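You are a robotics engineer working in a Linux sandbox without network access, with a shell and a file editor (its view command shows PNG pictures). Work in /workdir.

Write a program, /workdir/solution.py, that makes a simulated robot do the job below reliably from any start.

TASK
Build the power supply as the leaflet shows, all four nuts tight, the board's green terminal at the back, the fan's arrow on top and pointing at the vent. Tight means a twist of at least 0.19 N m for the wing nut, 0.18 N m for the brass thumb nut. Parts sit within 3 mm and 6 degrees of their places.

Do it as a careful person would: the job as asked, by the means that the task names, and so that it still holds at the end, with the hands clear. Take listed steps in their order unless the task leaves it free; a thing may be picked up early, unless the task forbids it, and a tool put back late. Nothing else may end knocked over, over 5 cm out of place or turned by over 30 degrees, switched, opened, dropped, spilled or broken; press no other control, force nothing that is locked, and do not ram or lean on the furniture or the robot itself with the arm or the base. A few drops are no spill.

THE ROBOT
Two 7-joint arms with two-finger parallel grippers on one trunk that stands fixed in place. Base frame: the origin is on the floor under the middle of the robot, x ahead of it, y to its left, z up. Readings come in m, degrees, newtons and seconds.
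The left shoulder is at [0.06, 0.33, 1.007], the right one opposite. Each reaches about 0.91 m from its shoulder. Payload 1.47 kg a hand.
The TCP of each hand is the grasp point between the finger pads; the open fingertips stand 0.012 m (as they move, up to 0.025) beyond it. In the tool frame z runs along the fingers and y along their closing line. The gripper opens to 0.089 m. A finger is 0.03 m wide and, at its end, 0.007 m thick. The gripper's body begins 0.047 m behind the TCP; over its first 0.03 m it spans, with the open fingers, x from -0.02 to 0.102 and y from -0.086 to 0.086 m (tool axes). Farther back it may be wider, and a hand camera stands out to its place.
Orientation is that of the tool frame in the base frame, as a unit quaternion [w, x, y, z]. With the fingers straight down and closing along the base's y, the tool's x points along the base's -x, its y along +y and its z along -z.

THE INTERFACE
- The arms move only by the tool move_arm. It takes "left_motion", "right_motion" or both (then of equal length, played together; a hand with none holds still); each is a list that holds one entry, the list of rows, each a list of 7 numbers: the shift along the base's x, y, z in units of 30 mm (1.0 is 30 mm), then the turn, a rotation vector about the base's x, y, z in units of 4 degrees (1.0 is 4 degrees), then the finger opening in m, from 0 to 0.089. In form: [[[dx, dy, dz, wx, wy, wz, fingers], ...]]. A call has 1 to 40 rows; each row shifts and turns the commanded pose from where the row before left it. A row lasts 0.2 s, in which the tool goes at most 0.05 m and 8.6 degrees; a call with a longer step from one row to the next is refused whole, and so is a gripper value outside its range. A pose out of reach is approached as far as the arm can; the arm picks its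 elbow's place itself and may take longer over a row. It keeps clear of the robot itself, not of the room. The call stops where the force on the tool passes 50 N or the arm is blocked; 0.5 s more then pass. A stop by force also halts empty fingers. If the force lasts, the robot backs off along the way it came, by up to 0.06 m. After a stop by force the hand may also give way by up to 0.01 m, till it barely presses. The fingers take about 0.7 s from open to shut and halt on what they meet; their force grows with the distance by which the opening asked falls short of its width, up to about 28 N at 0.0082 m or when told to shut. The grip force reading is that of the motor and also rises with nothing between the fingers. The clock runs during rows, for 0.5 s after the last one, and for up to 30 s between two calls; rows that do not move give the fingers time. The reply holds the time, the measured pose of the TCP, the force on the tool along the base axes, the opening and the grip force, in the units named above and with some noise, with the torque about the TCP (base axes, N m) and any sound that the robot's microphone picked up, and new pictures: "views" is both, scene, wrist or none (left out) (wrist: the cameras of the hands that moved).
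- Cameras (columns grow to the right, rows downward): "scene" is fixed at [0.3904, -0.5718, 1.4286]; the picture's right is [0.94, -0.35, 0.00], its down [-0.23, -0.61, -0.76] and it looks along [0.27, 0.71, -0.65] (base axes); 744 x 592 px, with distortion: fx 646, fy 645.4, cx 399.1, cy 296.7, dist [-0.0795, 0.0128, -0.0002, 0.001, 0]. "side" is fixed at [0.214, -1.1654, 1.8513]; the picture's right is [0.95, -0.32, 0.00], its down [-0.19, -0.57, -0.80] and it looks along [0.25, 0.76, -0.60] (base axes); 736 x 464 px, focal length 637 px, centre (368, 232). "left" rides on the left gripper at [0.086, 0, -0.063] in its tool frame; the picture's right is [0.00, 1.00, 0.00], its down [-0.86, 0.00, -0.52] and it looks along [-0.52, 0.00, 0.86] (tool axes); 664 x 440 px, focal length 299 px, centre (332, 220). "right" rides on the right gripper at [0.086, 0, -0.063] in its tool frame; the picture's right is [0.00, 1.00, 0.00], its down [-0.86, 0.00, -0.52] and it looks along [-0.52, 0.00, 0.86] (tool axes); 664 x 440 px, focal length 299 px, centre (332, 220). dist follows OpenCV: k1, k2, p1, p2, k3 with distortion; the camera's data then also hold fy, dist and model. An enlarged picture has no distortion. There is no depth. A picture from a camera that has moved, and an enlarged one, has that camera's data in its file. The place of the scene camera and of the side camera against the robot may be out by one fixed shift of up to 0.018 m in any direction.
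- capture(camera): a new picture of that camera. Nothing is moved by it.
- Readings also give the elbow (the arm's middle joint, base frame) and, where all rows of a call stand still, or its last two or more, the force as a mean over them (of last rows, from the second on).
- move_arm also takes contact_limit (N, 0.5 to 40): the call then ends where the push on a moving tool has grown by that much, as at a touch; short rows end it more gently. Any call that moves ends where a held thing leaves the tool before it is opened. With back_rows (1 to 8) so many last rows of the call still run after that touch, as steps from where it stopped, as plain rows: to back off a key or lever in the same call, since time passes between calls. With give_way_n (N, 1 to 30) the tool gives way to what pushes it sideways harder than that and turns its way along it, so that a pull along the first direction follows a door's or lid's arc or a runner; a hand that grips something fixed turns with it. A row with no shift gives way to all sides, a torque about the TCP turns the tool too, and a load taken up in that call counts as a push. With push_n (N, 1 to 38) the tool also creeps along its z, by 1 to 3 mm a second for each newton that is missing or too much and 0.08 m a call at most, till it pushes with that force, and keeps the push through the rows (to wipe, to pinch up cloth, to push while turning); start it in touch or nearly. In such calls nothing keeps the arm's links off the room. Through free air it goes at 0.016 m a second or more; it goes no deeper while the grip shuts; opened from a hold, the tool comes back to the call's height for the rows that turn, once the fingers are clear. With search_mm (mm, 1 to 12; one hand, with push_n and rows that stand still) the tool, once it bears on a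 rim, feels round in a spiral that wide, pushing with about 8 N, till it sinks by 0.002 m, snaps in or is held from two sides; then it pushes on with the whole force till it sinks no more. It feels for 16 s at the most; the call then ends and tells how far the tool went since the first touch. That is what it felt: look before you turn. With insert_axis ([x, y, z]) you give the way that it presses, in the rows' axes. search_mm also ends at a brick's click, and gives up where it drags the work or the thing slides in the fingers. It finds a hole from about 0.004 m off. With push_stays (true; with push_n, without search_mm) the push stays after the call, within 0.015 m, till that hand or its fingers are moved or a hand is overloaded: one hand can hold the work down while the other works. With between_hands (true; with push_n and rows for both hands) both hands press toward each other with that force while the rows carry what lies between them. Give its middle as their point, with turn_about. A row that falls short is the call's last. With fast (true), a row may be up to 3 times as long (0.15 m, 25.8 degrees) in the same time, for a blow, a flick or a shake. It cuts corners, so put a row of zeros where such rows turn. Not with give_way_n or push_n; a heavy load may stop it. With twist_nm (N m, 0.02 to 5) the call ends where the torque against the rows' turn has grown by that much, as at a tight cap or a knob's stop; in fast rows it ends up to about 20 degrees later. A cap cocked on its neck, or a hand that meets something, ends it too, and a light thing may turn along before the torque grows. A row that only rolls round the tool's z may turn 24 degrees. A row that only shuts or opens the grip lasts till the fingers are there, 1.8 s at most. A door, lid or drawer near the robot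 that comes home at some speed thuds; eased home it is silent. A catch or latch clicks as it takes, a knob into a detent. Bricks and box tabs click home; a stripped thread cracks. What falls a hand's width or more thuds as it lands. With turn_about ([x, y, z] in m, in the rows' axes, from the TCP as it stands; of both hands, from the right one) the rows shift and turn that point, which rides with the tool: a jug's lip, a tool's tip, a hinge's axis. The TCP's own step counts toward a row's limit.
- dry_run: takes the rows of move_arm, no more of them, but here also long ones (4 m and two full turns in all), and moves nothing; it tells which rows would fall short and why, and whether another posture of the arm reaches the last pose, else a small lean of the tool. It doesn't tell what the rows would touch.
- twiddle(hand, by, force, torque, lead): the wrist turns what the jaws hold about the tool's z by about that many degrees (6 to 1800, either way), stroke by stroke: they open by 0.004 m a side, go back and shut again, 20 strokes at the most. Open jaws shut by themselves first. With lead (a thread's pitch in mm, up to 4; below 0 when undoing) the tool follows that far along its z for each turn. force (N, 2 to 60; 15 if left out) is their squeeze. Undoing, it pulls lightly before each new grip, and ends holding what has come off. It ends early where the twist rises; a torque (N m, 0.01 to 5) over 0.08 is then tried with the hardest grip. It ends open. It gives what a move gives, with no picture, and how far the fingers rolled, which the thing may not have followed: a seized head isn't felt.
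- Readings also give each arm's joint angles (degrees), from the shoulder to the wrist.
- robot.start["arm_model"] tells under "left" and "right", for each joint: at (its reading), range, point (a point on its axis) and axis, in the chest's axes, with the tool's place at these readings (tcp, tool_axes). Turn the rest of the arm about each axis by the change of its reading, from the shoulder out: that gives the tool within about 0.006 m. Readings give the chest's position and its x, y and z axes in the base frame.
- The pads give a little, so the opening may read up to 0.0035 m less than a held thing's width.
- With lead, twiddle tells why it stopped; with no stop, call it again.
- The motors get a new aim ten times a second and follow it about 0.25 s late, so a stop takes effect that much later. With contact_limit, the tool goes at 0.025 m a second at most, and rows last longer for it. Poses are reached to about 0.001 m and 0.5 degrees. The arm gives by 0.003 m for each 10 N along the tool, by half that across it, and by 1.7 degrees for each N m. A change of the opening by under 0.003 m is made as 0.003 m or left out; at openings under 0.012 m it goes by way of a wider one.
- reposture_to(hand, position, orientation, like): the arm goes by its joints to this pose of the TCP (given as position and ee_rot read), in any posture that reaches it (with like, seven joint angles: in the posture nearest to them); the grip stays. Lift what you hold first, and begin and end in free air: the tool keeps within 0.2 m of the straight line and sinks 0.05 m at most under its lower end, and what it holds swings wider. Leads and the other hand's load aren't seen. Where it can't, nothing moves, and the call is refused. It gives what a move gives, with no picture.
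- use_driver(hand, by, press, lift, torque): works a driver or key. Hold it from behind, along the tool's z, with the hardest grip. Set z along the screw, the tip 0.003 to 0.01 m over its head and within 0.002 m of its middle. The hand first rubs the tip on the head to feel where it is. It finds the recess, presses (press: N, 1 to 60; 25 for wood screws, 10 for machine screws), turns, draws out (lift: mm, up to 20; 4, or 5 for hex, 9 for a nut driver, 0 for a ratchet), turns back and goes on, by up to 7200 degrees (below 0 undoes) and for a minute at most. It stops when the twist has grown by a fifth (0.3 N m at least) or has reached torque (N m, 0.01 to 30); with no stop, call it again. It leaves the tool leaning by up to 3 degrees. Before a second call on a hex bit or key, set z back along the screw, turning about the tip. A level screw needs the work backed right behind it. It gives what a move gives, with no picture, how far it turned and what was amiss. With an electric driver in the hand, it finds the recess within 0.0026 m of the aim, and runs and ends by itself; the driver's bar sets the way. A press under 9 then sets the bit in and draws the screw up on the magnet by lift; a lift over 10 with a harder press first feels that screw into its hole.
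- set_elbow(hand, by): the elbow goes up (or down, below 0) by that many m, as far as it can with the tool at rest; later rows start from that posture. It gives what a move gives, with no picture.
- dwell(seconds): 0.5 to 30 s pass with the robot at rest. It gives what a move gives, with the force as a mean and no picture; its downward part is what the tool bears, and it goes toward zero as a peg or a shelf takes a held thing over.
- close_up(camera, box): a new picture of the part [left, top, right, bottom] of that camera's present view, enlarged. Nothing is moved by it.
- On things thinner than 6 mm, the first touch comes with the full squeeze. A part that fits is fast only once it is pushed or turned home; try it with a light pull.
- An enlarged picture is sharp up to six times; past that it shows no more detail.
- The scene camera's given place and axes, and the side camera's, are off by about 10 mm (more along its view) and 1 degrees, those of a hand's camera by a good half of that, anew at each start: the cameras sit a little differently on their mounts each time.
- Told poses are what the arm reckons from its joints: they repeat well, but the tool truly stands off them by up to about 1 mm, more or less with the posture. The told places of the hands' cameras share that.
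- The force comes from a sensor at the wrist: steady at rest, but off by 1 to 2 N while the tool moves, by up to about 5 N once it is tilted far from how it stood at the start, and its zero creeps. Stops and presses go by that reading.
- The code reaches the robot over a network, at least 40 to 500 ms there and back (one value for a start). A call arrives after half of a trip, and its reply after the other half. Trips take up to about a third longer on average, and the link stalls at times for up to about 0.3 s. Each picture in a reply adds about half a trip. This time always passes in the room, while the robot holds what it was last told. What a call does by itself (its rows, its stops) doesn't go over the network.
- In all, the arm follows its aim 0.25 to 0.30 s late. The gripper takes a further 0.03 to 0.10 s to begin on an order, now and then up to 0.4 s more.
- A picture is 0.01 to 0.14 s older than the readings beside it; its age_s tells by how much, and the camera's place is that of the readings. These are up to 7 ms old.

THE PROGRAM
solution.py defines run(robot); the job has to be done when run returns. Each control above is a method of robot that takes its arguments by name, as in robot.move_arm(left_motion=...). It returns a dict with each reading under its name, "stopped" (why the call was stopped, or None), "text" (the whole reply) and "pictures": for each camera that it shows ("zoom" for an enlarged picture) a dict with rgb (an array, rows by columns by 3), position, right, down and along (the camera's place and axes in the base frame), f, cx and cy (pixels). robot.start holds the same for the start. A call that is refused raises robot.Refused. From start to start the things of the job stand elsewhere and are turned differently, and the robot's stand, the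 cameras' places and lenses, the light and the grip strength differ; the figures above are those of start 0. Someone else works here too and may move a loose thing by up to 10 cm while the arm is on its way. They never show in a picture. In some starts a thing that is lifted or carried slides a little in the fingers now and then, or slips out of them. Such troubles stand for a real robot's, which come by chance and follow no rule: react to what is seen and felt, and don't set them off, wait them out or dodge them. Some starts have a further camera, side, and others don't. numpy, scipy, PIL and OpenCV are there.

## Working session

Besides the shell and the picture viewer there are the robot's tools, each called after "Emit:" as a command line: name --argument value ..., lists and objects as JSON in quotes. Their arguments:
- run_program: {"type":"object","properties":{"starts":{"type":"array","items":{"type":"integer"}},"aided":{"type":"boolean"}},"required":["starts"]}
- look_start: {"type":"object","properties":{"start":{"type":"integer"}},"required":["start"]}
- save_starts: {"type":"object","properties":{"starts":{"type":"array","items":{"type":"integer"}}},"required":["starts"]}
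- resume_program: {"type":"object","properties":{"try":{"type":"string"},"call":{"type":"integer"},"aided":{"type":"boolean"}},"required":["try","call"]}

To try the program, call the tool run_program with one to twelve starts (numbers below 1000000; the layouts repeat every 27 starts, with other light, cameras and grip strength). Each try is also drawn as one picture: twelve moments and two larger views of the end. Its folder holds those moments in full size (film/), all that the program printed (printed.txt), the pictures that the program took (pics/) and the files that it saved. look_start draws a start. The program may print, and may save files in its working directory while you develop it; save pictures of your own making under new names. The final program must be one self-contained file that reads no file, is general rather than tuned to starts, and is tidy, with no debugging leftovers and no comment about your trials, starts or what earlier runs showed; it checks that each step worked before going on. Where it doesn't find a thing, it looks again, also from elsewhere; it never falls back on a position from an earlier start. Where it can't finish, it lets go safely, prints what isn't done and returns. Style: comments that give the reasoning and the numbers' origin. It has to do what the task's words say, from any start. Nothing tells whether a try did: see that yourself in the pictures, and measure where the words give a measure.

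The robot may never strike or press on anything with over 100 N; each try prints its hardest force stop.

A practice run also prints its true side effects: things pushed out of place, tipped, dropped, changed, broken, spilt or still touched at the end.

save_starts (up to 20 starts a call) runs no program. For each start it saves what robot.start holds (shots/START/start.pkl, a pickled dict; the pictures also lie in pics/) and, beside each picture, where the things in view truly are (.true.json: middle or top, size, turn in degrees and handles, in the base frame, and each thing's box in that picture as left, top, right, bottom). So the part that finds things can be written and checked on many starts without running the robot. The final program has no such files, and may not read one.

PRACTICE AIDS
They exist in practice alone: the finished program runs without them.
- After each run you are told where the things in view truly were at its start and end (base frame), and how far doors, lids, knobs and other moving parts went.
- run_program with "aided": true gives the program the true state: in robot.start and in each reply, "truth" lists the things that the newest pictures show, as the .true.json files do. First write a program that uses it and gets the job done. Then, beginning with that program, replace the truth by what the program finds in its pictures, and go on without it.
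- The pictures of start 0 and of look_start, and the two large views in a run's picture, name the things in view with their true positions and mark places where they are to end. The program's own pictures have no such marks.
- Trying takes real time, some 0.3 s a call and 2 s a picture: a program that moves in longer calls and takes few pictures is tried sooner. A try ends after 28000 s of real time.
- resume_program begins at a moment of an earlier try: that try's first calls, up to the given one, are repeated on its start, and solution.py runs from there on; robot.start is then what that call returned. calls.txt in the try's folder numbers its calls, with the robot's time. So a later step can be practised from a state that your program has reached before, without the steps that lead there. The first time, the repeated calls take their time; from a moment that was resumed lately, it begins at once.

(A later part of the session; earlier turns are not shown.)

```bash
cd /workdir; cat src/d_arm.py src/e_kinds.py
```

```text
# ---------------------------------------------------------------------------
# The arms.
# ---------------------------------------------------------------------------

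DOWN = frame(turn=(180, 0, 0))  # fingers straight down, the camera on the +x side


def aimed(heading, tilt):
    """The tool with its camera on the side of this azimuth, and its fingers tipped toward that side."""
    return frame(turn=(0, 0, heading)) @ frame(turn=(0, -tilt, 0)) @ DOWN


class Arm:
    """One arm with its hand and camera."""

    def __init__(self, robot, side):
        self.robot, self.side, self.reading = robot, side, robot.start
        model = robot.start['arm_model'][side]
        chest = np.eye(4)
        chest[:3, :3], chest[:3, 3] = np.transpose(robot.start['chest axes']), robot.start['chest position']
        self.zero, self.limits = np.array(model['at']), np.array(model['range'])
        self.pivots = 1000 * placed(chest, model['point'])
        self.axes = np.array(model['axis']) @ chest[:3, :3].T
        self.axes /= norm(self.axes, axis=1)[:, None]
        self.zero_tool = frame(1000 * placed(chest, model['tcp']))
        self.zero_tool[:3, :3] = Rotation.from_matrix(chest[:3, :3] @ np.transpose(model['tool_axes'])).as_matrix()
        self.shoulder = self.pivots[0]
        self.aim, self.opening = self.pose, OPEN
        # The description allows the camera about 6 mm and 0.6 degrees of error on its mount.
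        self.mount = Estimate(CAMERA_MOUNT, 6, 0.6)

    # Readings

    def read(self, name):
        return np.array(self.reading[f'{self.side}_{name}'])

    @property
    def pose(self):
        return frame(1000 * self.read('position'), Rotation.from_quat(np.roll(self.read('ee_rot'), -1)).as_rotvec(True))

    @property
    def width(self):
        return 1000 * float(self.read('gripper_width'))

    @property
    def twist(self):
        """The torque about the vertical, from its share along the tool, which the force's error doesn't spoil."""
        return self.read('torque') @ self.pose[:3, 2] / self.pose[2, 2]

    # Kinematics

    def chain(self, joints):
        """Tool poses, joint places and joint axes for a stack of joint angles."""
        motion = np.tile(np.eye(4), (len(joints), 1, 1))
        pivots, axes = [], []
        for pivot, axis, angles in zip(self.pivots, self.axes, (joints - self.zero).T):
            pivots.append(motion[:, :3, :3] @ pivot + motion[:, :3, 3])
            axes.append(motion[:, :3, :3] @ axis)
            motion[:, :3, :3] = motion[:, :3, :3] @ Rotation.from_rotvec(np.outer(angles, axis), True).as_matrix()
            motion[:, :3, 3] = pivots[-1] - motion[:, :3, :3] @ pivot
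        return motion @ self.zero_tool, np.stack(pivots, 1), np.stack(axes, 1)

    def solve(self, poses):
        """Joint angles with the elbow up for a stack of tool poses, and whether each is a sound posture."""
        joints = np.tile([0., 15, 0, 95, 0, 60, 0], (len(poses), 1))
        ahead = self.chain(joints[:1])[0][0, :3, 3] - self.shoulder
        wrists = poses[:, :3, 3] - 247 * poses[:, :3, 2] - self.shoulder
        joints[:, 0] = (azimuth(wrists) - azimuth(ahead)) * np.sign(self.axes[0, 2])
        tools, _, axes = self.chain(joints)
        have, want = tools[:, :3, 0], poses[:, :3, 0]
        joints[:, 6] = np.degrees(np.arctan2((np.cross(have, want) * axes[:, 6]).sum(1), (have * want).sum(1)))
        # The joints that swing the elbow aside are used sparingly.
        freedom = np.array([1, 1, 0.3, 1, 0.7, 1, 1])
        for _ in range(30):
            tools, pivots, axes = self.chain(joints)
            miss = np.c_[poses[:, :3, 3] - tools[:, :3, 3], 250 * np.radians(turn_of(poses @ inv(tools)))]
            slopes = np.concatenate([np.cross(axes, tools[:, None, :3, 3] - pivots), 250 * axes], 2) * freedom[:, None]
            damping = (10 + 0.3 * (miss ** 2).sum(1))[:, None, None] * np.eye(6)
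            step = slopes @ np.linalg.solve(slopes.transpose(0, 2, 1) @ slopes + damping, miss[..., None])
            joints = wrapped(joints + np.degrees(step[..., 0]) * freedom)
            joints[:, 3] = np.maximum(joints[:, 3], 28)
        # Straight moves let the elbow wander, which needs spare travel; a straight wrist would flip over.
        spare = np.minimum(joints - self.limits[:, 0], self.limits[:, 1] - joints)
        return joints, (norm(miss, axis=1) < 1) & (spare.min(1) > 15) & (joints[:, 5] > 12)

    def spare_reach(self, poses):
        """How much further the arm could stretch: 645 mm to a wrist that lies 247 mm back and 76 mm aside."""
        way = poses[..., :3, 3] - self.shoulder
        along = (way * poses[..., :3, 2]).sum(-1)
        aside = np.sqrt(np.maximum((way ** 2).sum(-1) - along ** 2, 0))
        return 645 - np.hypot(along - 247, aside - 76)

    def bearing(self, points):
        return azimuth(points - self.shoulder)

    def lean_and_spin(self, poses):
        """The tool's lean from straight down (a rotation vector), and its camera's azimuth less the arm's."""
        pivot = np.cross(-Z, poses[..., :3, 2])
        lean = pivot * (angle_between(-Z, poses[..., :3, 2]) / (norm(pivot, axis=-1) + 1e-9))[..., None]
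        side = Rotation.from_rotvec(-lean, degrees=True).apply(np.array(poses[..., :3, 0]))
        return lean, wrapped(azimuth(side) - self.bearing(poses[..., :3, 3]))

    def way(self, start, goal, step=45, turn=7.5):
        """Poses along the straight line, turning the way round that keeps the last joint off its stop."""
        ends = np.array([start, goal])
        leans, spins = self.lean_and_spin(ends)
        places = ends[:, :3, 3]
        headings = spins + self.bearing(places)
        angle = np.hypot(norm(leans[1] - leans[0]), headings[1] - headings[0])
        count = int(np.ceil(max(norm(places[1] - places[0]) / step, angle / turn, 1)))
        shares = [np.array([1 - i / count, i / count]) for i in range(1, count + 1)]
        return [frame(s @ places, s @ leans) @ aimed(s @ headings, 0) for s in shares]

    # Controls

    def call(self, control, **arguments):
        self.reading = getattr(self.robot, control)(**arguments)
        trace(self, control, arguments)  #DEV
        if self.reading['stopped']:
            self.aim = self.pose
        return self.reading['stopped']

    def play(self, poses, openings=None, **limits):
        """Goes through the poses, a row each. Returns why it was stopped, or None."""
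        openings = np.broadcast_to(self.opening if openings is None else openings, len(poses))
        for first in range(0, len(poses), 40):
            rows = []
            for pose, self.opening in zip(poses[first:first + 40], openings[first:]):
                shift, turn = pose[:3, 3] - self.aim[:3, 3], turn_of(pose @ inv(self.aim))
                rows.append([float(v) for v in (*shift / 30, *turn / 4, self.opening / 1000)])
                self.aim = pose.copy()
            if stopped := self.call('move_arm', **{f'{self.side}_motion': [rows]}, **limits):
                return stopped
        return None

    def glide(self, goal, opening=None, step=45, rest=0, **limits):
        return self.play(self.way(self.aim, goal, step) + [goal] * rest, opening, **limits)

    def shift(self, by, **details):
        return self.glide(frame(by) @ self.aim, **details)

    def settle(self, goal):
        """Takes out what is left of the arm's error, which its readings show."""
        for _ in range(3):
            miss = goal[:3, 3] - self.pose[:3, 3]
            if not 0.5 < norm(miss) < 5:
                break
            self.aim = frame(-0.7 * miss) @ goal
            self.glide(goal, rest=1)

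    def grip(self, opening):
        self.play([self.aim] * 2, opening)

    def swing(self, goal):
        """Goes by the joints, which also brings the elbow back up. Returns whether it got there."""
        like = self.solve(goal[None])[0][0]
        orientation = np.roll(Rotation.from_matrix(goal[:3, :3]).as_quat(), 1)
        try:
            stopped = self.call('reposture_to', hand=self.side, position=(goal[:3, 3] / 1000).tolist(),
                                orientation=orientation.tolist(), like=like.tolist())
        except self.robot.Refused:
            return False
        if not stopped:
            self.aim = goal.copy()
        return not stopped

    def at(self, goal, within=3):
        return norm(self.pose[:3, 3] - goal[:3, 3]) < within and norm(turn_of(inv(goal) @ self.pose)) < 2

    def look(self, *targets, screens=()):
        """One picture for each target: None for the whole view, or (point, radius) for an enlarged one."""
        # The tool truly stands up to a millimetre off its reading, alike for all pictures from one place.
        slack = Estimate(np.eye(4), 0.5, 0.1)
        views = []
        for target in targets:
            if target is None:
                picture = self.robot.capture(camera=self.side)['pictures'][self.side]
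            else:
                x, y, depth = placed(inv(self.pose @ self.mount.pose), target[0])
                size = np.array([332, 220])
                half = size * np.clip(299 * target[1] / depth / 220, 1 / 6, 1)
                centre = np.clip(size + 299 * np.array([x, y]) / depth, half, 2 * size - half)
                window = np.r_[centre - half, centre + half].round().astype(int).tolist()
                picture = self.robot.close_up(camera=self.side, box=window)['pictures']['zoom']
            # The picture tells the hand's turn more finely than the rounded quaternion does.
            turn = Rotation.from_matrix(np.c_[picture['right'], picture['down'], picture['along']]).as_matrix()
            tool = self.pose
            tool[:3, :3] = turn @ CAMERA_MOUNT[:3, :3].T
            views.append(View(picture, tool, slack, self.mount, [(fingers(round(self.width)), tool), *screens]))
            views[-1].hand, views[-1].width = self.side, self.width  #DEV
        return views

    def vantage(self, target, distance, spin=0, tilts=(39, 30, 50, 20, 60)):
        """A pose within reach that shows the target just over the fingers; a tilt of 39 looks straight down."""
        sight = CAMERA_MOUNT @ frame(turn=(8, 0, 0))
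        for back, tilt, turn in itertools.product((1, 1.3), tilts, (spin, spin / 2)):
            pose = aimed(self.bearing(target) + turn, tilt)
            pose = frame(target - placed(pose @ sight, (0, 0, distance * back))) @ pose
            if self.spare_reach(pose) > 10 and self.solve(pose[None])[1][0]:
                return pose
        return None


# ---------------------------------------------------------------------------
# The kinds of part: how they may lie and how they can be held.
# ---------------------------------------------------------------------------

ALL_TURNS = np.array([frame(turn=(0, 0, yaw)) for yaw in range(0, 360, 15)])
GRIP = [('tool', float, (4, 4)), ('width', float), ('cost', float), ('firm', bool)]


def pinch(centre, width, patch, turn=(0, 0, 0), pitch=135, cost=0.0):
    """A firm place for the jaws: they close along its y and touch a patch of these half sizes along its x and z."""
    spots = box(np.linspace(-1, 1, 7) * patch[0], (0,), np.linspace(-1, 1, 7) * patch[1])
    return SimpleNamespace(pose=frame(centre, turn), width=width, pairs=spots[:, None], firm=True, cost=cost,
                           pitches=range(-pitch, pitch + 1, 15))


def loose_pinch(shape, attitude, pitches=range(-180, 180, 15)):
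    """Where jaws that close along the attitude's y meet the shape; it may swivel there. None if it would slip out."""
    points = placed(inv(attitude), shape.points)
    low, high = points[:, 1].min(), points[:, 1].max()
    near, far = points[points[:, 1] < low + 0.25], points[points[:, 1] > high - 0.25]
    apart = norm((near[:, None] - far)[..., ::2], axis=-1)
    facing = apart.min(1) < apart.min() + 1
    pairs = np.stack([near, far[apart.argmin(1)]], axis=1)[facing]
    # The pads' friction is about 0.3, which holds two points that lie up to 17 degrees off the closing line.
    skew = np.degrees(np.arctan2(apart.min(), high - low))
    if skew > 17 or high - low > OPEN - 8:
        return None
    centre = pairs.mean((0, 1))
    return SimpleNamespace(pose=attitude @ frame(centre), width=high - low, pairs=pairs - centre, firm=False,
                           cost=0.5 + (skew / 7) ** 2, pitches=pitches)


def grips_of(pinches, depths=(1, 2, 3, 4.5, 6.5, 9, 13), asides=(-9, 0, 9)):
    """The poses of the tool, in the part's frame, that put enough of a pinch between the pads, each with its cost."""
    grips = []
    for place in filter(None, pinches):
        tip = fingertip(place.width)
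        shifts = box(asides, (0,), np.array(depths) - tip)
        for pitch in place.pitches:
            x, _, z = np.moveaxis(placed(inv(aimed(0, pitch)), place.pairs) - shifts[:, None, None], -1, 0)
            # The rubber is 29 mm wide and starts nearly a millimetre up the finger.
            inset = np.minimum(14.5 - abs(x), tip - 0.85 - z).min(-1)
            covered = (inset > (0 if place.firm else 0.9)).mean(-1)
            costs = place.cost + 2 * (1 - covered) + 1.5 / (0.7 + inset.mean(-1).clip(0)) + abs(shifts[:, 0]) / 50
            grips += [(place.pose @ aimed(0, pitch) @ frame(shifts[i]), place.width, costs[i], place.firm)
                      for i in np.flatnonzero(covered > (0.35 if place.firm else 0.22))]
    return np.array(grips, GRIP).view(np.recarray)


class Kind:
    """What the parts of one sort share.

    fold: in how many turns about its axis it looks alike (0 for all). reversible: it also does so upside down.
    rests: the attitudes, as tilt and roll, in which it lies still on level ground. pedestal: how high it is laid out.
    lean: how far off upright it safely rights itself when let go. entry: how high over its seat it first meets its stud
    or guide. drop: from how high it may slide down by itself. thread: how far it has to be screwed down.
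    key: the pinch by which it is screwed. sweep: how far each finger has to stand off that to pass round it.
    """

    def __init__(self, name, shape, fold, pinches, loose=(), rests=((0, 0),), pedestal=0, lean=0, drop=1,
                 entry=0, thread=0, key=None, sweep=0, reversible=False):
        self.name, self.shape, self.fold, self.rests, self.pedestal = name, shape, fold, rests, pedestal
        self.lean, self.drop, self.reversible = lean, drop, reversible
        self.entry, self.thread, self.sweep = entry, thread, sweep
        self.turns = ALL_TURNS[::24 // fold if fold else 1]
        self.flip = turned_about(shape.middle, (0, 180, 0))
        self.grips = grips_of([*pinches, *(loose_pinch(shape, frame(turn=turn)) for turn in loose)])
        self.keys = grips_of([key], depths=(0.5, 2, 3.5, 5))

    def all_round(self, rests, step):
        """The attitudes of these rests that differ, a step of yaw apart."""
        return [frame(turn=(0, 0, yaw)) @ frame(turn=(0, tilt, 0)) @ frame(turn=(0, 0, roll)) for tilt, roll in rests
                for yaw in range(0, 360 if tilt % 180 else 360 // (self.fold or 360), step)]

    def alike(self, pose):
        """The poses that cannot be told from this one; for a round part, one of them has its y level."""
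        if not self.fold:
            pose = pose @ frame(turn=(0, 0, azimuth(pose[2])))
        poses = pose @ self.turns
        return np.vstack([poses, poses @ self.flip]) if self.reversible else poses


SPACER = Kind('spacer', washer_shape(7.05, 14, 3.5), 0, [pinch((0, 0, 7), 14, (0, 6.5))],
              rests=((0, 0), (90, 0)), lean=20, drop=12, entry=23, reversible=True)
THUMB_NUT = Kind('thumb nut', thumb_nut_shape(), 0, [pinch((0, 0, 9), 23.6, (0, 4.5), pitch=180)],
                 rests=((0, 0), (90, 0), (50, 0), (180, 0)), lean=15, entry=7, thread=6,
                 key=pinch((0, 0, 8), 23.6, (0, 4), pitch=45), sweep=4)
WING_NUT = Kind('wing nut', wing_nut_shape(), 2, [pinch((0, 0, 4), 14, (0, 3.5), (0, 0, 90), 60)],
                loose=[(0, 0, roll) for roll in (-16.3, -10, -7, 0, 7, 10, 16.3)],
                rests=((0, 0), (90, -16.3), (90, 16.3), (180, 0)), lean=25, entry=7, thread=6,
                key=pinch((0, 0, 15.5), 3, (11, 2), (0, 0, 90), 30), sweep=21)
PAD = Kind('rubber pad', washer_shape(28, 3, 3.75), 0, [pinch((0, 0, 1.5), 56, (0, 1.3), pitch=45)],
           pedestal=11, drop=12, entry=44, reversible=True)
DISC = Kind('steel disc', washer_shape(24, 2, 3.75), 0, [pinch((0, 0, 1), 48, (0, 0.9), pitch=45)],
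            pedestal=11, drop=3, entry=9, reversible=True)
TRANSFORMER = Kind('transformer', transformer_shape(), 0, [pinch((0, 0, 16), 60, (0, 9))],
                   rests=((0, 0), (90, 0)), lean=10, entry=41, reversible=True)
BOARD = Kind('board', board_shape(), 1,
             [pinch((0, y, 1), 70.2, (8, 0.9), (0, 0, yaw), 45, abs(y) / 25) for yaw in (-90, 90)
              for y in (-35, -18, 0, 18, 35)] +
             [pinch((0, 0, 24), 21.6, (12, 7), (0, 0, yaw), 60, 2) for yaw in (-90, 90)],
             pedestal=12, drop=3, entry=9)
FAN_ROLLS = [turned_about((0, 0, 30), roll * X) for roll in range(0, 360, 90)]
FAN = Kind('fan', fan_shape(), 1,
           [pinch((0, 0, 48), 60, (8, 9), (0, 0, yaw), 180) for yaw in (0, 180)] +
           [pinch(placed(edge, (0, 0, 53)), 20, (12, 5), turn_of(edge @ frame(turn=yaw * Z)), 60, 0.5)
            for edge in FAN_ROLLS for yaw in (-90, 90)],
           loose=[(-90, 0, 0), (90, 0, 0)], rests=((0, 0), (-90, 0), (90, 0)), lean=8, drop=18, entry=35)
LARGE, SMALL = (PAD, DISC, TRANSFORMER, BOARD, FAN), (SPACER, THUMB_NUT, WING_NUT)

# The leaflet's steps, with the seats in the chassis frame. Their heights add up the parts beneath.
STEPS = [(SPACER, [(x, y, 0) for x, y, _ in THREADED_STUDS + PLAIN_STUDS]), (BOARD, [(58, 0, 14)]),
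         (THUMB_NUT, [(x, y, 16) for x, y, _ in THREADED_STUDS]),
         *((kind, [(x, y, z) for x, y, _ in BOLTS])
           for kind, z in ((PAD, 0), (TRANSFORMER, 3), (DISC, 35), (WING_NUT, 37))),
         (FAN, [(127.5, 0, 0)])]


class Part(Estimate):
    """A part of the kit; raised is the height of its pedestal, foot the level it reaches down to when tipped."""

    def __init__(self, kind, pose, shift=3, turn=12, raised=0, foot=None):
        super().__init__(pose, shift, turn, kind.shape)
        self.kind, self.raised, self.foot = kind, raised, foot
        # Only the fan needs several views to tell which way round it is.
        self.views, self.certain = [], True

    @property
    def middle(self):
        return placed(self.pose, self.shape.middle)
```

```bash
cd /workdir; cat src/f_bench.py; cat dev/l.py dev/t.py dev/m.py dev/stage1.py dev/build.py
```

```text
# ---------------------------------------------------------------------------
# The bench: what stands where, and finding parts on it.
# ---------------------------------------------------------------------------

class Relief:
    """The height of the bench and of the solids on it, mapped in the given frame, a millimetre to a cell."""

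    def __init__(self, origin, solids):
        self.into = frame((700, 400, 0)) @ inv(origin)
        self.maps = {0: np.full((900, 1400), TABLE_Z, np.float32)}
        for corners in sorted(solids, key=lambda corners: corners[:, 2].max()):
            cv2.fillConvexPoly(self.maps[0], cv2.convexHull(self.cells(corners)), corners[:, 2].max())

    def cells(self, points):
        return (points @ self.into[:2, :3].T + self.into[:2, 3] + 0.5).astype(np.int32)

    def height(self, points, margin=0):
        """The greatest height within the margin of each point; with a margin below 0, the least."""
        if margin not in self.maps:
            reach = cv2.getStructuringElement(cv2.MORPH_ELLIPSE, (2 * abs(margin) + 1,) * 2)
            self.maps[margin] = (cv2.dilate if margin > 0 else cv2.erode)(self.maps[0], reach)
        cells = self.cells(points)
        return self.maps[margin][cells[..., 1].clip(0, 899), cells[..., 0].clip(0, 1399)]

    def intrusion(self, points, poses, margin):
        """How deep the points, carried by each pose, lie in the relief; below 0, how far they clear it."""
        world = points @ np.swapaxes(poses[..., :3, :3], -1, -2) + poses[..., None, :3, 3]
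        return (self.height(world, margin) - world[..., 2]).max(-1)

    def gap(self, part):
        """How far the part floats over the ground (or lies in it, below 0), giving it the benefit of the doubt."""
        low, high = (-self.intrusion(part.shape.points, part.pose, margin) - part.raised for margin in (2, -2))
        return max(low, 0) + min(high, 0)


def standing(shape, attitude, point):
    """The pose with this attitude that has the shape's middle over the point and its lowest corner level with it."""
    pose = attitude @ frame(-shape.middle)
    return frame(point - Z * placed(pose, shape.points)[:, 2].min()) @ pose


def read_arrow(fan):
    """Turns the fan's pose to suit the white arrow and label in its views. Returns whether no doubt is left."""
    arrow = box(range(-7, 8), range(-8, 9), (60,))
    arrow = arrow[abs(arrow[:, 1]) < np.where(arrow[:, 0] < 0.8, 3.2, 1.17 * (8 - arrow[:, 0]))]
    marks = [(arrow, box((-5, 5), (-18, -13, 13, 18), (60,)), Z),
             (box((10,), range(-6, 7, 2), range(24, 37, 2)), box((10,), (-24, 24), (6, 54)), X)]
    poses = [fan.pose @ roll @ frame(turn=yaw * Z) for roll in FAN_ROLLS for yaw in (0, 180)]
    votes = np.zeros(len(poses))
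    for (i, pose), view, (white, black, normal) in itertools.product(enumerate(poses), fan.views, marks):
        if angle_between(pose[:3, :3] @ normal, view.camera[:3, 3] - placed(pose, white[0])) < 75:
            pixels = [view.project(placed(pose, spots[view.shows(spots, fan.shape, pose)]))[0].round().astype(int)
                      for spots in (white, black)]
            light, dark = (view.vivid[spots[:, 1], spots[:, 0]].mean(-1) + 10 for spots in pixels)
            if len(dark):
                # A mark is some three times as bright as the plastic beside it, whatever the light.
                votes[i] += np.clip(2 * np.log(light / np.median(dark)) - 1.1, -0.5, 0.5).sum()
    fan.prior = fan.pose = poses[votes.argmax()]
    fan.votes = votes  #DEV
    fan.certain = np.diff(np.sort(votes))[-1] > 12
    return fan.certain


def grip_seen(view, kind, expected):
    """The pose of a held part in the tool frame, as the picture shows it; None if it doesn't."""
    view = view.riding()
    # The jaws fix it along their closing line. It may have slid between them or, less likely, swung.
    starts = [frame((x, 0, z)) @ expected for z in (0, 4, 8, -4) for x in (0, -4, 4)]
    trials = [Part(kind, pose, (1.5, 0.4, 1), (1, 1.5, 1.5)) for pose in starts]
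    trials += [Part(kind, turned_about((0, 0, 18), (0, swing, 0)) @ pose, (3, 0.5, 3), (4, 10, 4))
               for pose in starts[:4] for swing in (-25, -8, 8, 25)]
    for i, part in enumerate(trials):
        fit([part], [(part, view)], (3, 1.5, 0.8, 0.4))
        part.share, length = agreement(part, [view])
        part.evidence = (part.share - 0.25 - 0.03 * (i > 0) - 0.06 * (i >= len(starts))) * length
    best = max(trials, key=lambda part: part.evidence)
    log('grip', kind.name, trials.index(best), best.share, trials[0].share, placed(best.pose, kind.shape.middle) - placed(expected, kind.shape.middle), turn_of(best.pose @ inv(expected)))  #DEV
    snap(view, [best], f'grip {best.share:.2f}')  #DEV
    return best.pose if best.share > 0.4 else None


class Bench:
    """What is known of the bench. Its frame is the one that the chassis had at first."""

    def __init__(self, chassis):
        self.chassis, self.pose, self.leaflet = chassis, chassis.pose, []
        self.loose, self.fitted, self.pedestals = [], [], []

    def point(self, x, y, z=0):
        return placed(self.pose, (x, y, z))

    def seat(self, spot):
        return self.chassis.pose @ frame(spot)

    def bodies(self, without=None):
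        return [body for body in (self.chassis, *self.fitted, *self.loose) if body is not without]

    def screens(self, without=None):
        return [(body.shape, body.pose) for body in self.bodies(without) + self.leaflet]

    def relief(self, bodies, fixtures=True):
        solids = [placed(self.pose, MAT), placed(self.chassis.pose, TRAY)]
        solids += [placed(body.pose, solid) for body in bodies for solid in body.shape.solids]
        if fixtures:
            # The sloping leaflet is mapped as a flight of steps.
            solids += self.pedestals + [placed(sheet.pose, box((-215, 215), (0.577 * z - 12, 300), (z,)))
                                        for sheet in self.leaflet for z in range(10, 270, 10)]
        return Relief(self.pose, solids)

    def follow_chassis(self, views):
        """Moves the chassis, with all that is fitted, to where these views (the first a wide one) show it.

        That takes out the arm's error in this posture, and the chassis also slides under a push of some 6 N.
        Returns the motion, or None if the views don't show the chassis.
        """
        known = self.chassis.pose
        level = frame((*known[:2, 3], FLOOR_Z), azimuth(known[:, 0]) * Z)

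        def best_of(poses, reaches):
            trials = [Estimate(pose, (2, 2, 0.3), (0.04, 0.04, 0.3), CHASSIS) for pose in poses]
            for trial in trials:
                fit([trial], [(trial, view) for view in views], reaches)
                trial.share = agreement(trial, views)[0]
            return max(trials, key=lambda trial: trial.share + 0.02 * (trial is trials[0]))

        # A wall's edges lie 3 mm apart and can be mistaken for each other, so start from all round.
        best = best_of([frame(shift) @ level for shift in ((0, 0, 0), *ring(2, 0, corners=4))], (2, 1.2, 0.7))
        if best.share < 0.6:
            slid = slide(CHASSIS, [level @ frame(turn=yaw * Z) for yaw in range(-21, 22, 3)], views[0], 60)
            best = best_of([best.pose] + [pose for _, pose in slid[:3]], (8, 4, 2, 1.2, 0.7))
        log('chassis', best.share, pv(inv(known) @ best.pose))  #DEV
        snap(views[0], [best], f'chassis {best.share:.2f}') if best.share < 0.7 else None  #DEV
        if best.share < 0.45:
            return None
        motion = best.pose @ inv(known)
        for body in (self.chassis, *self.fitted):
            body.pose = motion @ body.pose
        return motion

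    def oddities(self, view, large):
        """A grid of points on the bench, and how much the colours round each suggest a large or a small part."""
        grid = placed(self.pose, np.mgrid[-510:490:2, -243:230:2, :1].T[0])
        ground = self.relief([], fixtures=False).height(grid)
        grid[..., 2] = ground + 3
        pixels = view.project(grid)[0].astype(np.float32)
        colours = np.log(cv2.remap(cv2.GaussianBlur(np.float32(view.rgb), (3, 3), 0), pixels, None, 1) + 8)
        # Shadows change the shade much and the hue little.
        shade = colours.mean(-1, keepdims=True)
        looks = (colours - shade) / 0.25 + shade / 1.2
        clear = view.inside(pixels) & (cv2.remap(self.covered(view, large), pixels, None, cv2.INTER_NEAREST) == 0)
        usual = np.zeros_like(looks)
        for level in np.unique(ground[clear]):
            usual[ground == level] = np.median(looks[clear & (ground == level)], axis=0)
        if large:
            odd = np.clip(norm(looks - usual, axis=-1) - 0.5, 0, 1)
        else:
            # The mat's edges and lines run along the grid, so they blend in with their row or with their column.
            looks[~clear] = usual[~clear]
            near = [np.median([np.roll(looks, step, axis) for step in range(-20, 21, 4)], axis=0) for axis in (0, 1)]
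            odd = np.clip(norm(looks - near, axis=-1).min(0) - 0.15, 0, 1)
        return grid, cv2.GaussianBlur(odd * clear, (0, 0), 8 if large else 2.5)

    def covered(self, view, large):
        """The pixels taken up by the fingers and by things that are known; a pedestal may bear a large part."""
        mask = np.zeros(view.rgb.shape[:2], np.uint8)
        solids = [placed(pose, solid) for shape, pose in view.screens[:1] + self.screens() for solid in shape.solids]
        for corners in solids + self.pedestals * (not large):
            cv2.fillConvexPoly(mask, cv2.convexHull(view.project(corners)[0].clip(-9e3, 9e3).astype(np.int32)), 1)
        return cv2.dilate(mask, np.ones((9, 9)))

    @staticmethod
    def trials(view, point, kind, span, ground, anyhow):
        """The likeliest ways for a part of this kind to lie near the point: in one of its rests, or anyhow."""
        round_about = ring(kind.shape.radius + span / 2, 0)
        heights = ground.height(point + round_about)
        low, high = heights.min(), np.percentile(heights, 85)
        attitudes = kind.all_round(kind.rests, 15)
        # On level ground only its place and yaw are free; at a step it may also be tipped downhill.
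        level = dict(shift=(4, 4, 0.5), turn=(0.7, 0.7, 15))
        ways = [(z, raised, attitudes, level) for z in {low, high} for raised in {0, kind.pedestal}]
        if high > low:
            axis = np.cross((heights - heights.mean()) @ round_about, Z)
            tipped = [frame(turn=axis / norm(axis) * tip) @ attitude for tip in (17, 34) for attitude in attitudes]
            ways.append((low, 0, tipped, dict(foot=low)))
        if anyhow:
            foot = float(ground.height(point, -4))
            rests = itertools.product(range(18, 180, 18), range(0, 360 // (kind.fold or 360), 20))
            ways = [(foot, 0, kind.all_round(rests, 20), dict(foot=foot))]
        for z, raised, attitudes, traits in ways:
            spot = view.on_level(view.project(point)[0], z + raised + 3) - 3 * Z
            found = slide(kind.shape, [standing(kind.shape, attitude, spot) for attitude in attitudes], view, span)
            yield from (Part(kind, pose, raised=raised, **traits) for _, pose in found[:min(2 + len(found) // 12, 40)])

    def recognise(self, view, point, kinds, span, guesses=(), anyhow=False):
        """The part, of one of these kinds, that best explains the picture near the point; None if none does."""
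        ground = self.relief([self.chassis, *self.fitted], fixtures=False)
        trials = [*guesses] + [part for kind in kinds for part in self.trials(view, point, kind, span, ground, anyhow)]
        for count, reaches in ((None, (2.5, 1.2)), (5, (1.5, 0.8, 0.4))):
            trials = trials[:count]
            for part in trials:
                # One picture tells distance poorly, so move the part along its line of sight till it rests.
                ray = part.middle - view.camera[:3, 3]
                part.prior = part.pose = frame(ray / abs(ray[2]) * np.clip(ground.gap(part), -15, 15)) @ part.pose
                fit([part], [(part, view)], reaches)
                part.share, length = agreement(part, [view])
                # Chance confirms about a third of any outline; what is confirmed beyond that is evidence.
                doubt = 0.33 + 0.02 * abs(ground.gap(part))
                if part.foot is not None:
                    # A tipped pose can be bent to fit anything, so it has to do better and reach the lower ground.
                    doubt += 0.04 + 0.02 * abs(placed(part.pose, part.shape.points)[:, 2].min() - part.foot)
                part.evidence = (part.share - doubt) * length
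            trials.sort(key=lambda part: -part.evidence)
        self.last_trials = trials  #DEV
        if not trials or trials[0].share < 0.5 or trials[0].evidence < 1.4 * trials[0].shape.radius:
            return None
        # What is half hidden is easily taken for something else.
        best = trials[0]
        return best if view.shows(best.shape.points, best.shape, best.pose).mean() > 0.55 else None

    def add(self, part):
        self.loose.append(part)
        if part.raised:
            # The pedestal stays behind as an obstacle. It is hidden under the part, so a little smaller.
            plate = placed(part.pose, part.shape.solids[0] * (0.8, 0.8, 0))
            self.pedestals = [other for other in self.pedestals if norm(other.mean(0) - plate.mean(0)) > 15]
            self.pedestals.append(np.vstack([plate, plate - part.raised * Z]))
import sys,glob,re
run=sorted(glob.glob(f'/workdir/runs/*{sys.argv[1]}'))[-1]
L=open(run+'/log.txt').read().split('\n')
a,b=(map(int,sys.argv[2].split('-')) if len(sys.argv)>2 else (0,1e9)); pat=sys.argv[3] if len(sys.argv)>3 else '.'
t=0
for l in L:
    m=re.match(r'\[(\d+)s',l); t=int(m.group(1)) if m else t
    if a<=t<=b and re.search(pat,l):
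        l=re.sub(r' +',' ',l).replace('[ ','[').replace(' ]',']')
        l=re.sub(r'(?<=[\[ ])(-?\d+\.\d)\d(?=[^\[]*\])',r'\1',l)
        print(l[:170])
import sys,glob,re
run=sorted(glob.glob(f'/workdir/runs/*{sys.argv[1]}'))[-1]
for r in sys.argv[2:]:
    a,b=map(int,r.split('-'))
    for l in open(run+'/trace.txt'):
        if a<=int(l.split()[0][1:])<=b:
            l=re.sub(r' +',' ',l).replace('[ ','[').replace(' ]',']').strip()
            l=re.sub(r' \[(-?\d+ ){6}-?\d+\]','',l).replace(' move',' ')
            print(l[:150])
import sys,cv2,numpy as np,glob
run=sorted(glob.glob(f'/workdir/runs/*{sys.argv[1]}'))[-1]; ids=[]
for a in sys.argv[3:]:
    ids+=list(range(int(a.split('-')[0]),int(a.split('-')[-1])+1))
cols=int(sys.argv[2]); w=min(664,1600//cols); h=w*440//664
ims=[cv2.resize(cv2.imread(f'{run}/dbg/{i:03d}.jpg'),(w,h),interpolation=cv2.INTER_AREA) for i in ids]
ims+=[ims[0]*0]*(-len(ims)%cols)
cv2.imwrite('/tmp/m.png',np.vstack([np.hstack(ims[k:k+cols]) for k in range(0,len(ims),cols)]))
_run=run
_ALL=list(STEPS)
def run(robot):
    global STEPS
    STEPS=[_ALL[i] if isinstance(i,int) else (_ALL[i[0]][0],_ALL[i[0]][1][i[1]:i[1]+1]) for i in PARTS.get(START,range(8))]
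    log('BEGIN',time.strftime('%H:%M:%S'))
    try: _run(Counted(robot))
    except Exception: log('CRASH',traceback.format_exc())
    usage()
import glob,sys,re
def source(dev=True):
    s=''.join(open(f).read() for f in sorted(glob.glob('/workdir/src/[a-y]_*.py')))
    if dev: return s
    return '\n'.join(l for l in s.split('\n') if '#DEV' not in l)
if __name__=='__main__':
    mode=sys.argv[1]
    s=source(mode!='final')
    if mode!='final':
        for extra in sys.argv[1:]: s+='\n\n'+open(f'/workdir/dev/{extra}.py').read()
    open('/workdir/solution.py','w').write(s); compile(s,'solution.py','exec'); print(len(s.split('\n')),'lines')
```

```bash
cd /workdir; for s in 24 136 138 142 145 148 151 152 153 156 158 160; do echo "== $s"; grep -E "start nut|tighten|UNDO|RESISTS|cpu|TROUBLE" runs/017_start$s/log.txt | sed -E 's/(max [0-9.]+ n [0-9]+).*/\1/' | cut -c1-130; done
```

```text
== 24
[413s c232 p60] start nut True 0.50 -5.60
[663s c344 p62] tighten thumb nut grip 24.2 23.50 height -0.15 max 0.28 n 34
[680s c362 p62] UNDO 0.27 -11 -18 -19 -25 -28 -22 -16 -18 -15 -13 -9 -7 -7 -9 -5 -9 -6 -6
[730s c406 p62] tighten thumb nut grip 24.0 24.00 height -0.33 max 0.22 n 32
[772s c433 p66] start nut True 0.40 -4.10
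[944s c534 p68] tighten thumb nut grip 24.3 23.50 height -0.19 max 0.23 n 34
[962s c552 p68] UNDO 0.13 -11 -19 -22 -25 -23 -20 -19 -11 -11 -12 -9 -8 -5 -5 -5 -4 -4 -3
[1008s c595 p68] tighten thumb nut grip 24.2 24.00 height -0.32 max 0.26 n 29
[1289s c768 p89] start nut True 1.00 -3.30
[1520s c852 p91] tighten wing nut grip 21.3 3.30 height -0.06 max 0.30 n 14
[1537s c870 p91] UNDO 0.30 -20 -18 -22 -19 -18 -12 -17 -15 -12 -11 -8 -7 -7 -5 -7 -5 -4 -4
[1562s c893 p91] tighten wing nut grip 21.5 3.50 height -0.06 max 0.33 n 14
[1595s c911 p93] TROUBLE the wing nut slipped out of the fingers
[1662s c942 p103] start nut True 2.00 -3.40
[1933s c1051 p105] tighten wing nut grip 24.3 35.20 height -0.29 max 0.32 n 35
[1952s c1069 p105] UNDO 0.29 -8 -2 0 0 -3 -15 -14 -15 -16 -14 -13 -5 -1 -1 -1 -1 0 -1
[1976s c1086 p105] TROUBLE the fingers lost the wing nut
[2038s c1135 p106] tighten wing nut grip 24.0 9.70 height -0.32 max 0.33 n 19
[2055s c1153 p106] UNDO 0.33 26 26 24 27 25 23 24 23 25 20 19 18 23 19 20 18 17 11
[2086s c1180 p106] tighten wing nut grip 23.6 9.20 height -0.32 max 0.31 n 13
[2153s c1217 p110] cpu 152.72 real 8316.93 MB 208
== 136
[289s c158 p59] TROUBLE the spacer is not where it was
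[707s c450 p101] cpu 185.10 real 1617.54 MB 241
== 138
[416s c218 p98] TROUBLE the thumb nut is not where it was
[431s c224 p99] TROUBLE the spacer is not where it was
[549s c298 p107] start nut True 0.70 -5.00
[801s c421 p111] tighten thumb nut grip 28.0 23.10 height -0.21 max 0.28 n 32
[842s c452 p114] start nut False 3.70 -0.10
[861s c467 p115] start nut True -1.40 -6.90
[1016s c565 p117] tighten thumb nut grip 28.1 23.60 height -0.17 max 0.25 n 31
[1162s c660 p128] TROUBLE the transformer slipped out of the fingers
[1390s c805 p153] start nut True 0.00 -6.10
[1517s c874 p156] tighten wing nut grip 25.4 3.60 height -0.07 max 0.31 n 18
[1527s c882 p158] TROUBLE the wing nut is not where it was
[1680s c956 p169] start nut False 1.00 -1.10
[1726s c988 p173] start nut True 0.10 -3.30
[1853s c1059 p175] tighten wing nut grip 24.8 3.60 height -0.07 max 0.32 n 18
[1878s c1075 p178] TROUBLE there is no way to take the fan
[1929s c1094 p188] TROUBLE there is no way to take the fan
[2133s c1200 p204] cpu 349.21 real 6407.93 MB 298
== 142
[285s c172 p55] TROUBLE there is no way to take the spacer
[443s c272 p68] TROUBLE there is no way to take the board
[508s c317 p73] start nut True 3.30 -2.70
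[628s c393 p75] tighten thumb nut grip 28.3 23.10 height -0.18 max 0.24 n 32
[700s c446 p81] start nut True 2.60 -4.50
[844s c539 p83] tighten thumb nut grip 27.7 24.10 height -0.18 max 0.28 n 32
[1016s c649 p98] TROUBLE the transformer is not where it was
[1146s c737 p111] TROUBLE the wing nut is not where it was
[1914s c978 p151] cpu 634.85 real 5004.27 MB 239
== 145
[388s c222 p57] start nut True -0.10 -4.10
[650s c339 p59] tighten thumb nut grip 27.5 24.10 height -0.16 max 0.27 n 28
[690s c367 p62] start nut True -0.20 -5.00
[826s c446 p64] tighten thumb nut grip 28.1 23.10 height -0.17 max 0.30 n 31
[1154s c647 p90] start nut True 2.80 -5.30
[1289s c718 p92] tighten wing nut grip 25.9 3.50 height -0.07 max 0.35 n 18
[1303s c728 p94] TROUBLE the wing nut is not where it was
[1445s c807 p109] start nut True 0.70 -2.90
[1581s c880 p111] tighten wing nut grip 25.9 3.50 height -0.07 max 0.31 n 18
[1741s c969 p126] cpu 168.42 real 5548.74 MB 300
== 148
[246s c113 p55] TROUBLE the spacer is not where it was
[250s c115 p56] TROUBLE the spacer is not where it was
[611s c317 p79] start nut True 2.90 -3.20
[887s c439 p82] tighten thumb nut grip 27.9 23.20 height -0.23 max 0.23 n 41
[928s c465 p86] start nut True 0.90 -5.10
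[1150s c551 p88] tighten thumb nut grip 27.8 23.90 height -0.17 max 0.28 n 30
[1568s c804 p118] start nut True 2.40 -3.60
[1718s c875 p120] tighten wing nut grip 25.5 3.70 height -0.07 max 0.33 n 18
[1813s c928 p127] start nut True 2.00 -3.20
[1951s c994 p130] tighten wing nut grip 25.5 3.70 height -0.07 max 0.34 n 12
[2014s c1028 p135] cpu 161.38 real 6468.06 MB 239
== 151
[478s c276 p65] start nut False 2.60 -1.30
[494s c288 p66] start nut False 3.00 -1.30
[511s c301 p67] start nut False 2.60 -1.50
[530s c316 p68] start nut False 2.90 -0.90
[546s c328 p69] start nut True 0.20 -5.20
[677s c402 p71] tighten thumb nut grip 27.5 23.60 height -0.13 max 0.26 n 29
[718s c431 p74] start nut True -1.00 -5.20
[849s c508 p76] tighten thumb nut grip 27.8 24.00 height -0.16 max 0.28 n 29
[1120s c676 p97] TROUBLE the fingers missed the wing nut
[1201s c722 p103] start nut True 2.80 -4.00
[1323s c783 p105] tighten wing nut grip 25.5 3.60 height -0.06 max 0.31 n 10
[1480s c873 p117] start nut False 2.80 -1.70
[1496s c886 p119] TROUBLE the wing nut slipped out of the fingers
[1498s c887 p119] TROUBLE the left arm fell short
[1996s c1034 p223] cpu 554.66 real 5913.14 MB 212
== 152
[332s c151 p61] TROUBLE the spacer is not where it was
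[343s c155 p62] TROUBLE the spacer is not where it was
[596s c286 p83] TROUBLE the thumb nut slipped out of the fingers
[662s c317 p91] start nut False 2.80 -0.60
[674s c324 p93] TROUBLE the left arm was stopped: stopped in row 17 (left hand): the force on the tool passed its limit at 50 N (t
[742s c355 p103] TROUBLE the thumb nut is not where it was
[776s c371 p112] TROUBLE the thumb nut is not where it was
[821s c390 p124] TROUBLE the thumb nut is not where it was
[834s c394 p125] TROUBLE the thumb nut is not where it was
[870s c404 p127] TROUBLE the fingers missed the thumb nut
[872s c406 p128] TROUBLE the thumb nut is not where it was
[882s c415 p134] TROUBLE there is no way to take the thumb nut
[1097s c498 p178] TROUBLE the thumb nut is not where it was
[1134s c514 p188] TROUBLE the thumb nut is not where it was
[1140s c516 p188] cpu 399.82 real 2512.39 MB 210
== 153
[406s c215 p57] start nut False 2.90 -0.80
[425s c228 p59] start nut False 1.70 0.70
[446s c242 p61] start nut False 1.70 1.40
[466s c256 p63] start nut False 2.10 1.50
[478s c264 p65] TROUBLE the thumb nut slipped out of the fingers
[1200s c603 p185] cpu 319.44 real 2921.96 MB 211
== 156
[195s c89 p50] TROUBLE the spacer is not where it was
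[264s c127 p55] TROUBLE the fan is not where it was
[277s c129 p56] TROUBLE the spacer is not where it was
[280s c141 p67] TROUBLE there is no way to take the spacer
[280s c141 p67] TROUBLE there is no way to take the spacer
[280s c141 p67] TROUBLE there is no way to take the spacer
[280s c151 p77] TROUBLE there is no way to take the spacer
[280s c151 p77] TROUBLE there is no way to take the spacer
[280s c151 p77] TROUBLE there is no way to take the spacer
[280s c161 p87] TROUBLE there is no way to take the spacer
[280s c161 p87] TROUBLE there is no way to take the spacer
[280s c161 p87] TROUBLE there is no way to take the spacer
[280s c171 p97] TROUBLE there is no way to take the spacer
[441s c173 p97] cpu 247.66 real 1131.53 MB 189
== 158
[372s c215 p59] start nut True 3.10 -3.40
[501s c288 p61] tighten thumb nut grip 28.0 23.50 height -0.12 max 0.30 n 28
[542s c315 p64] start nut True 0.20 -2.80
[753s c399 p66] tighten thumb nut grip 28.4 23.10 height -0.18 max 0.29 n 32
[1088s c606 p91] start nut True 1.00 -4.30
[1221s c676 p93] tighten wing nut grip 25.4 3.50 height -0.06 max 0.31 n 17
[1315s c732 p99] start nut True 0.80 -6.20
[1434s c789 p101] tighten wing nut grip 25.9 3.30 height -0.05 max 0.31 n 9
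[1455s c803 p104] TROUBLE there is no way to take the fan
[1642s c894 p116] cpu 156.06 real 5099.93 MB 238
== 160
[367s c216 p59] start nut False 2.90 -1.90
[417s c249 p65] start nut True 0.40 -5.70
[542s c322 p67] tighten thumb nut grip 28.1 24.10 height -0.17 max 0.28 n 31
[578s c348 p71] start nut True -0.10 -5.50
[734s c441 p73] tighten thumb nut grip 28.0 24.10 height -0.14 max 0.26 n 31
[1139s c679 p112] start nut True 2.50 -3.60
[1265s c743 p114] tighten wing nut grip 24.9 3.60 height -0.07 max 0.32 n 12
[1417s c811 p125] TROUBLE the fingers missed the wing nut
[1506s c859 p131] start nut True 0.90 -4.00
[1626s c919 p133] tighten wing nut grip 25.5 3.60 height -0.06 max 0.30 n 10
[1687s c955 p138] cpu 225.05 real 5335.57 MB 210
```

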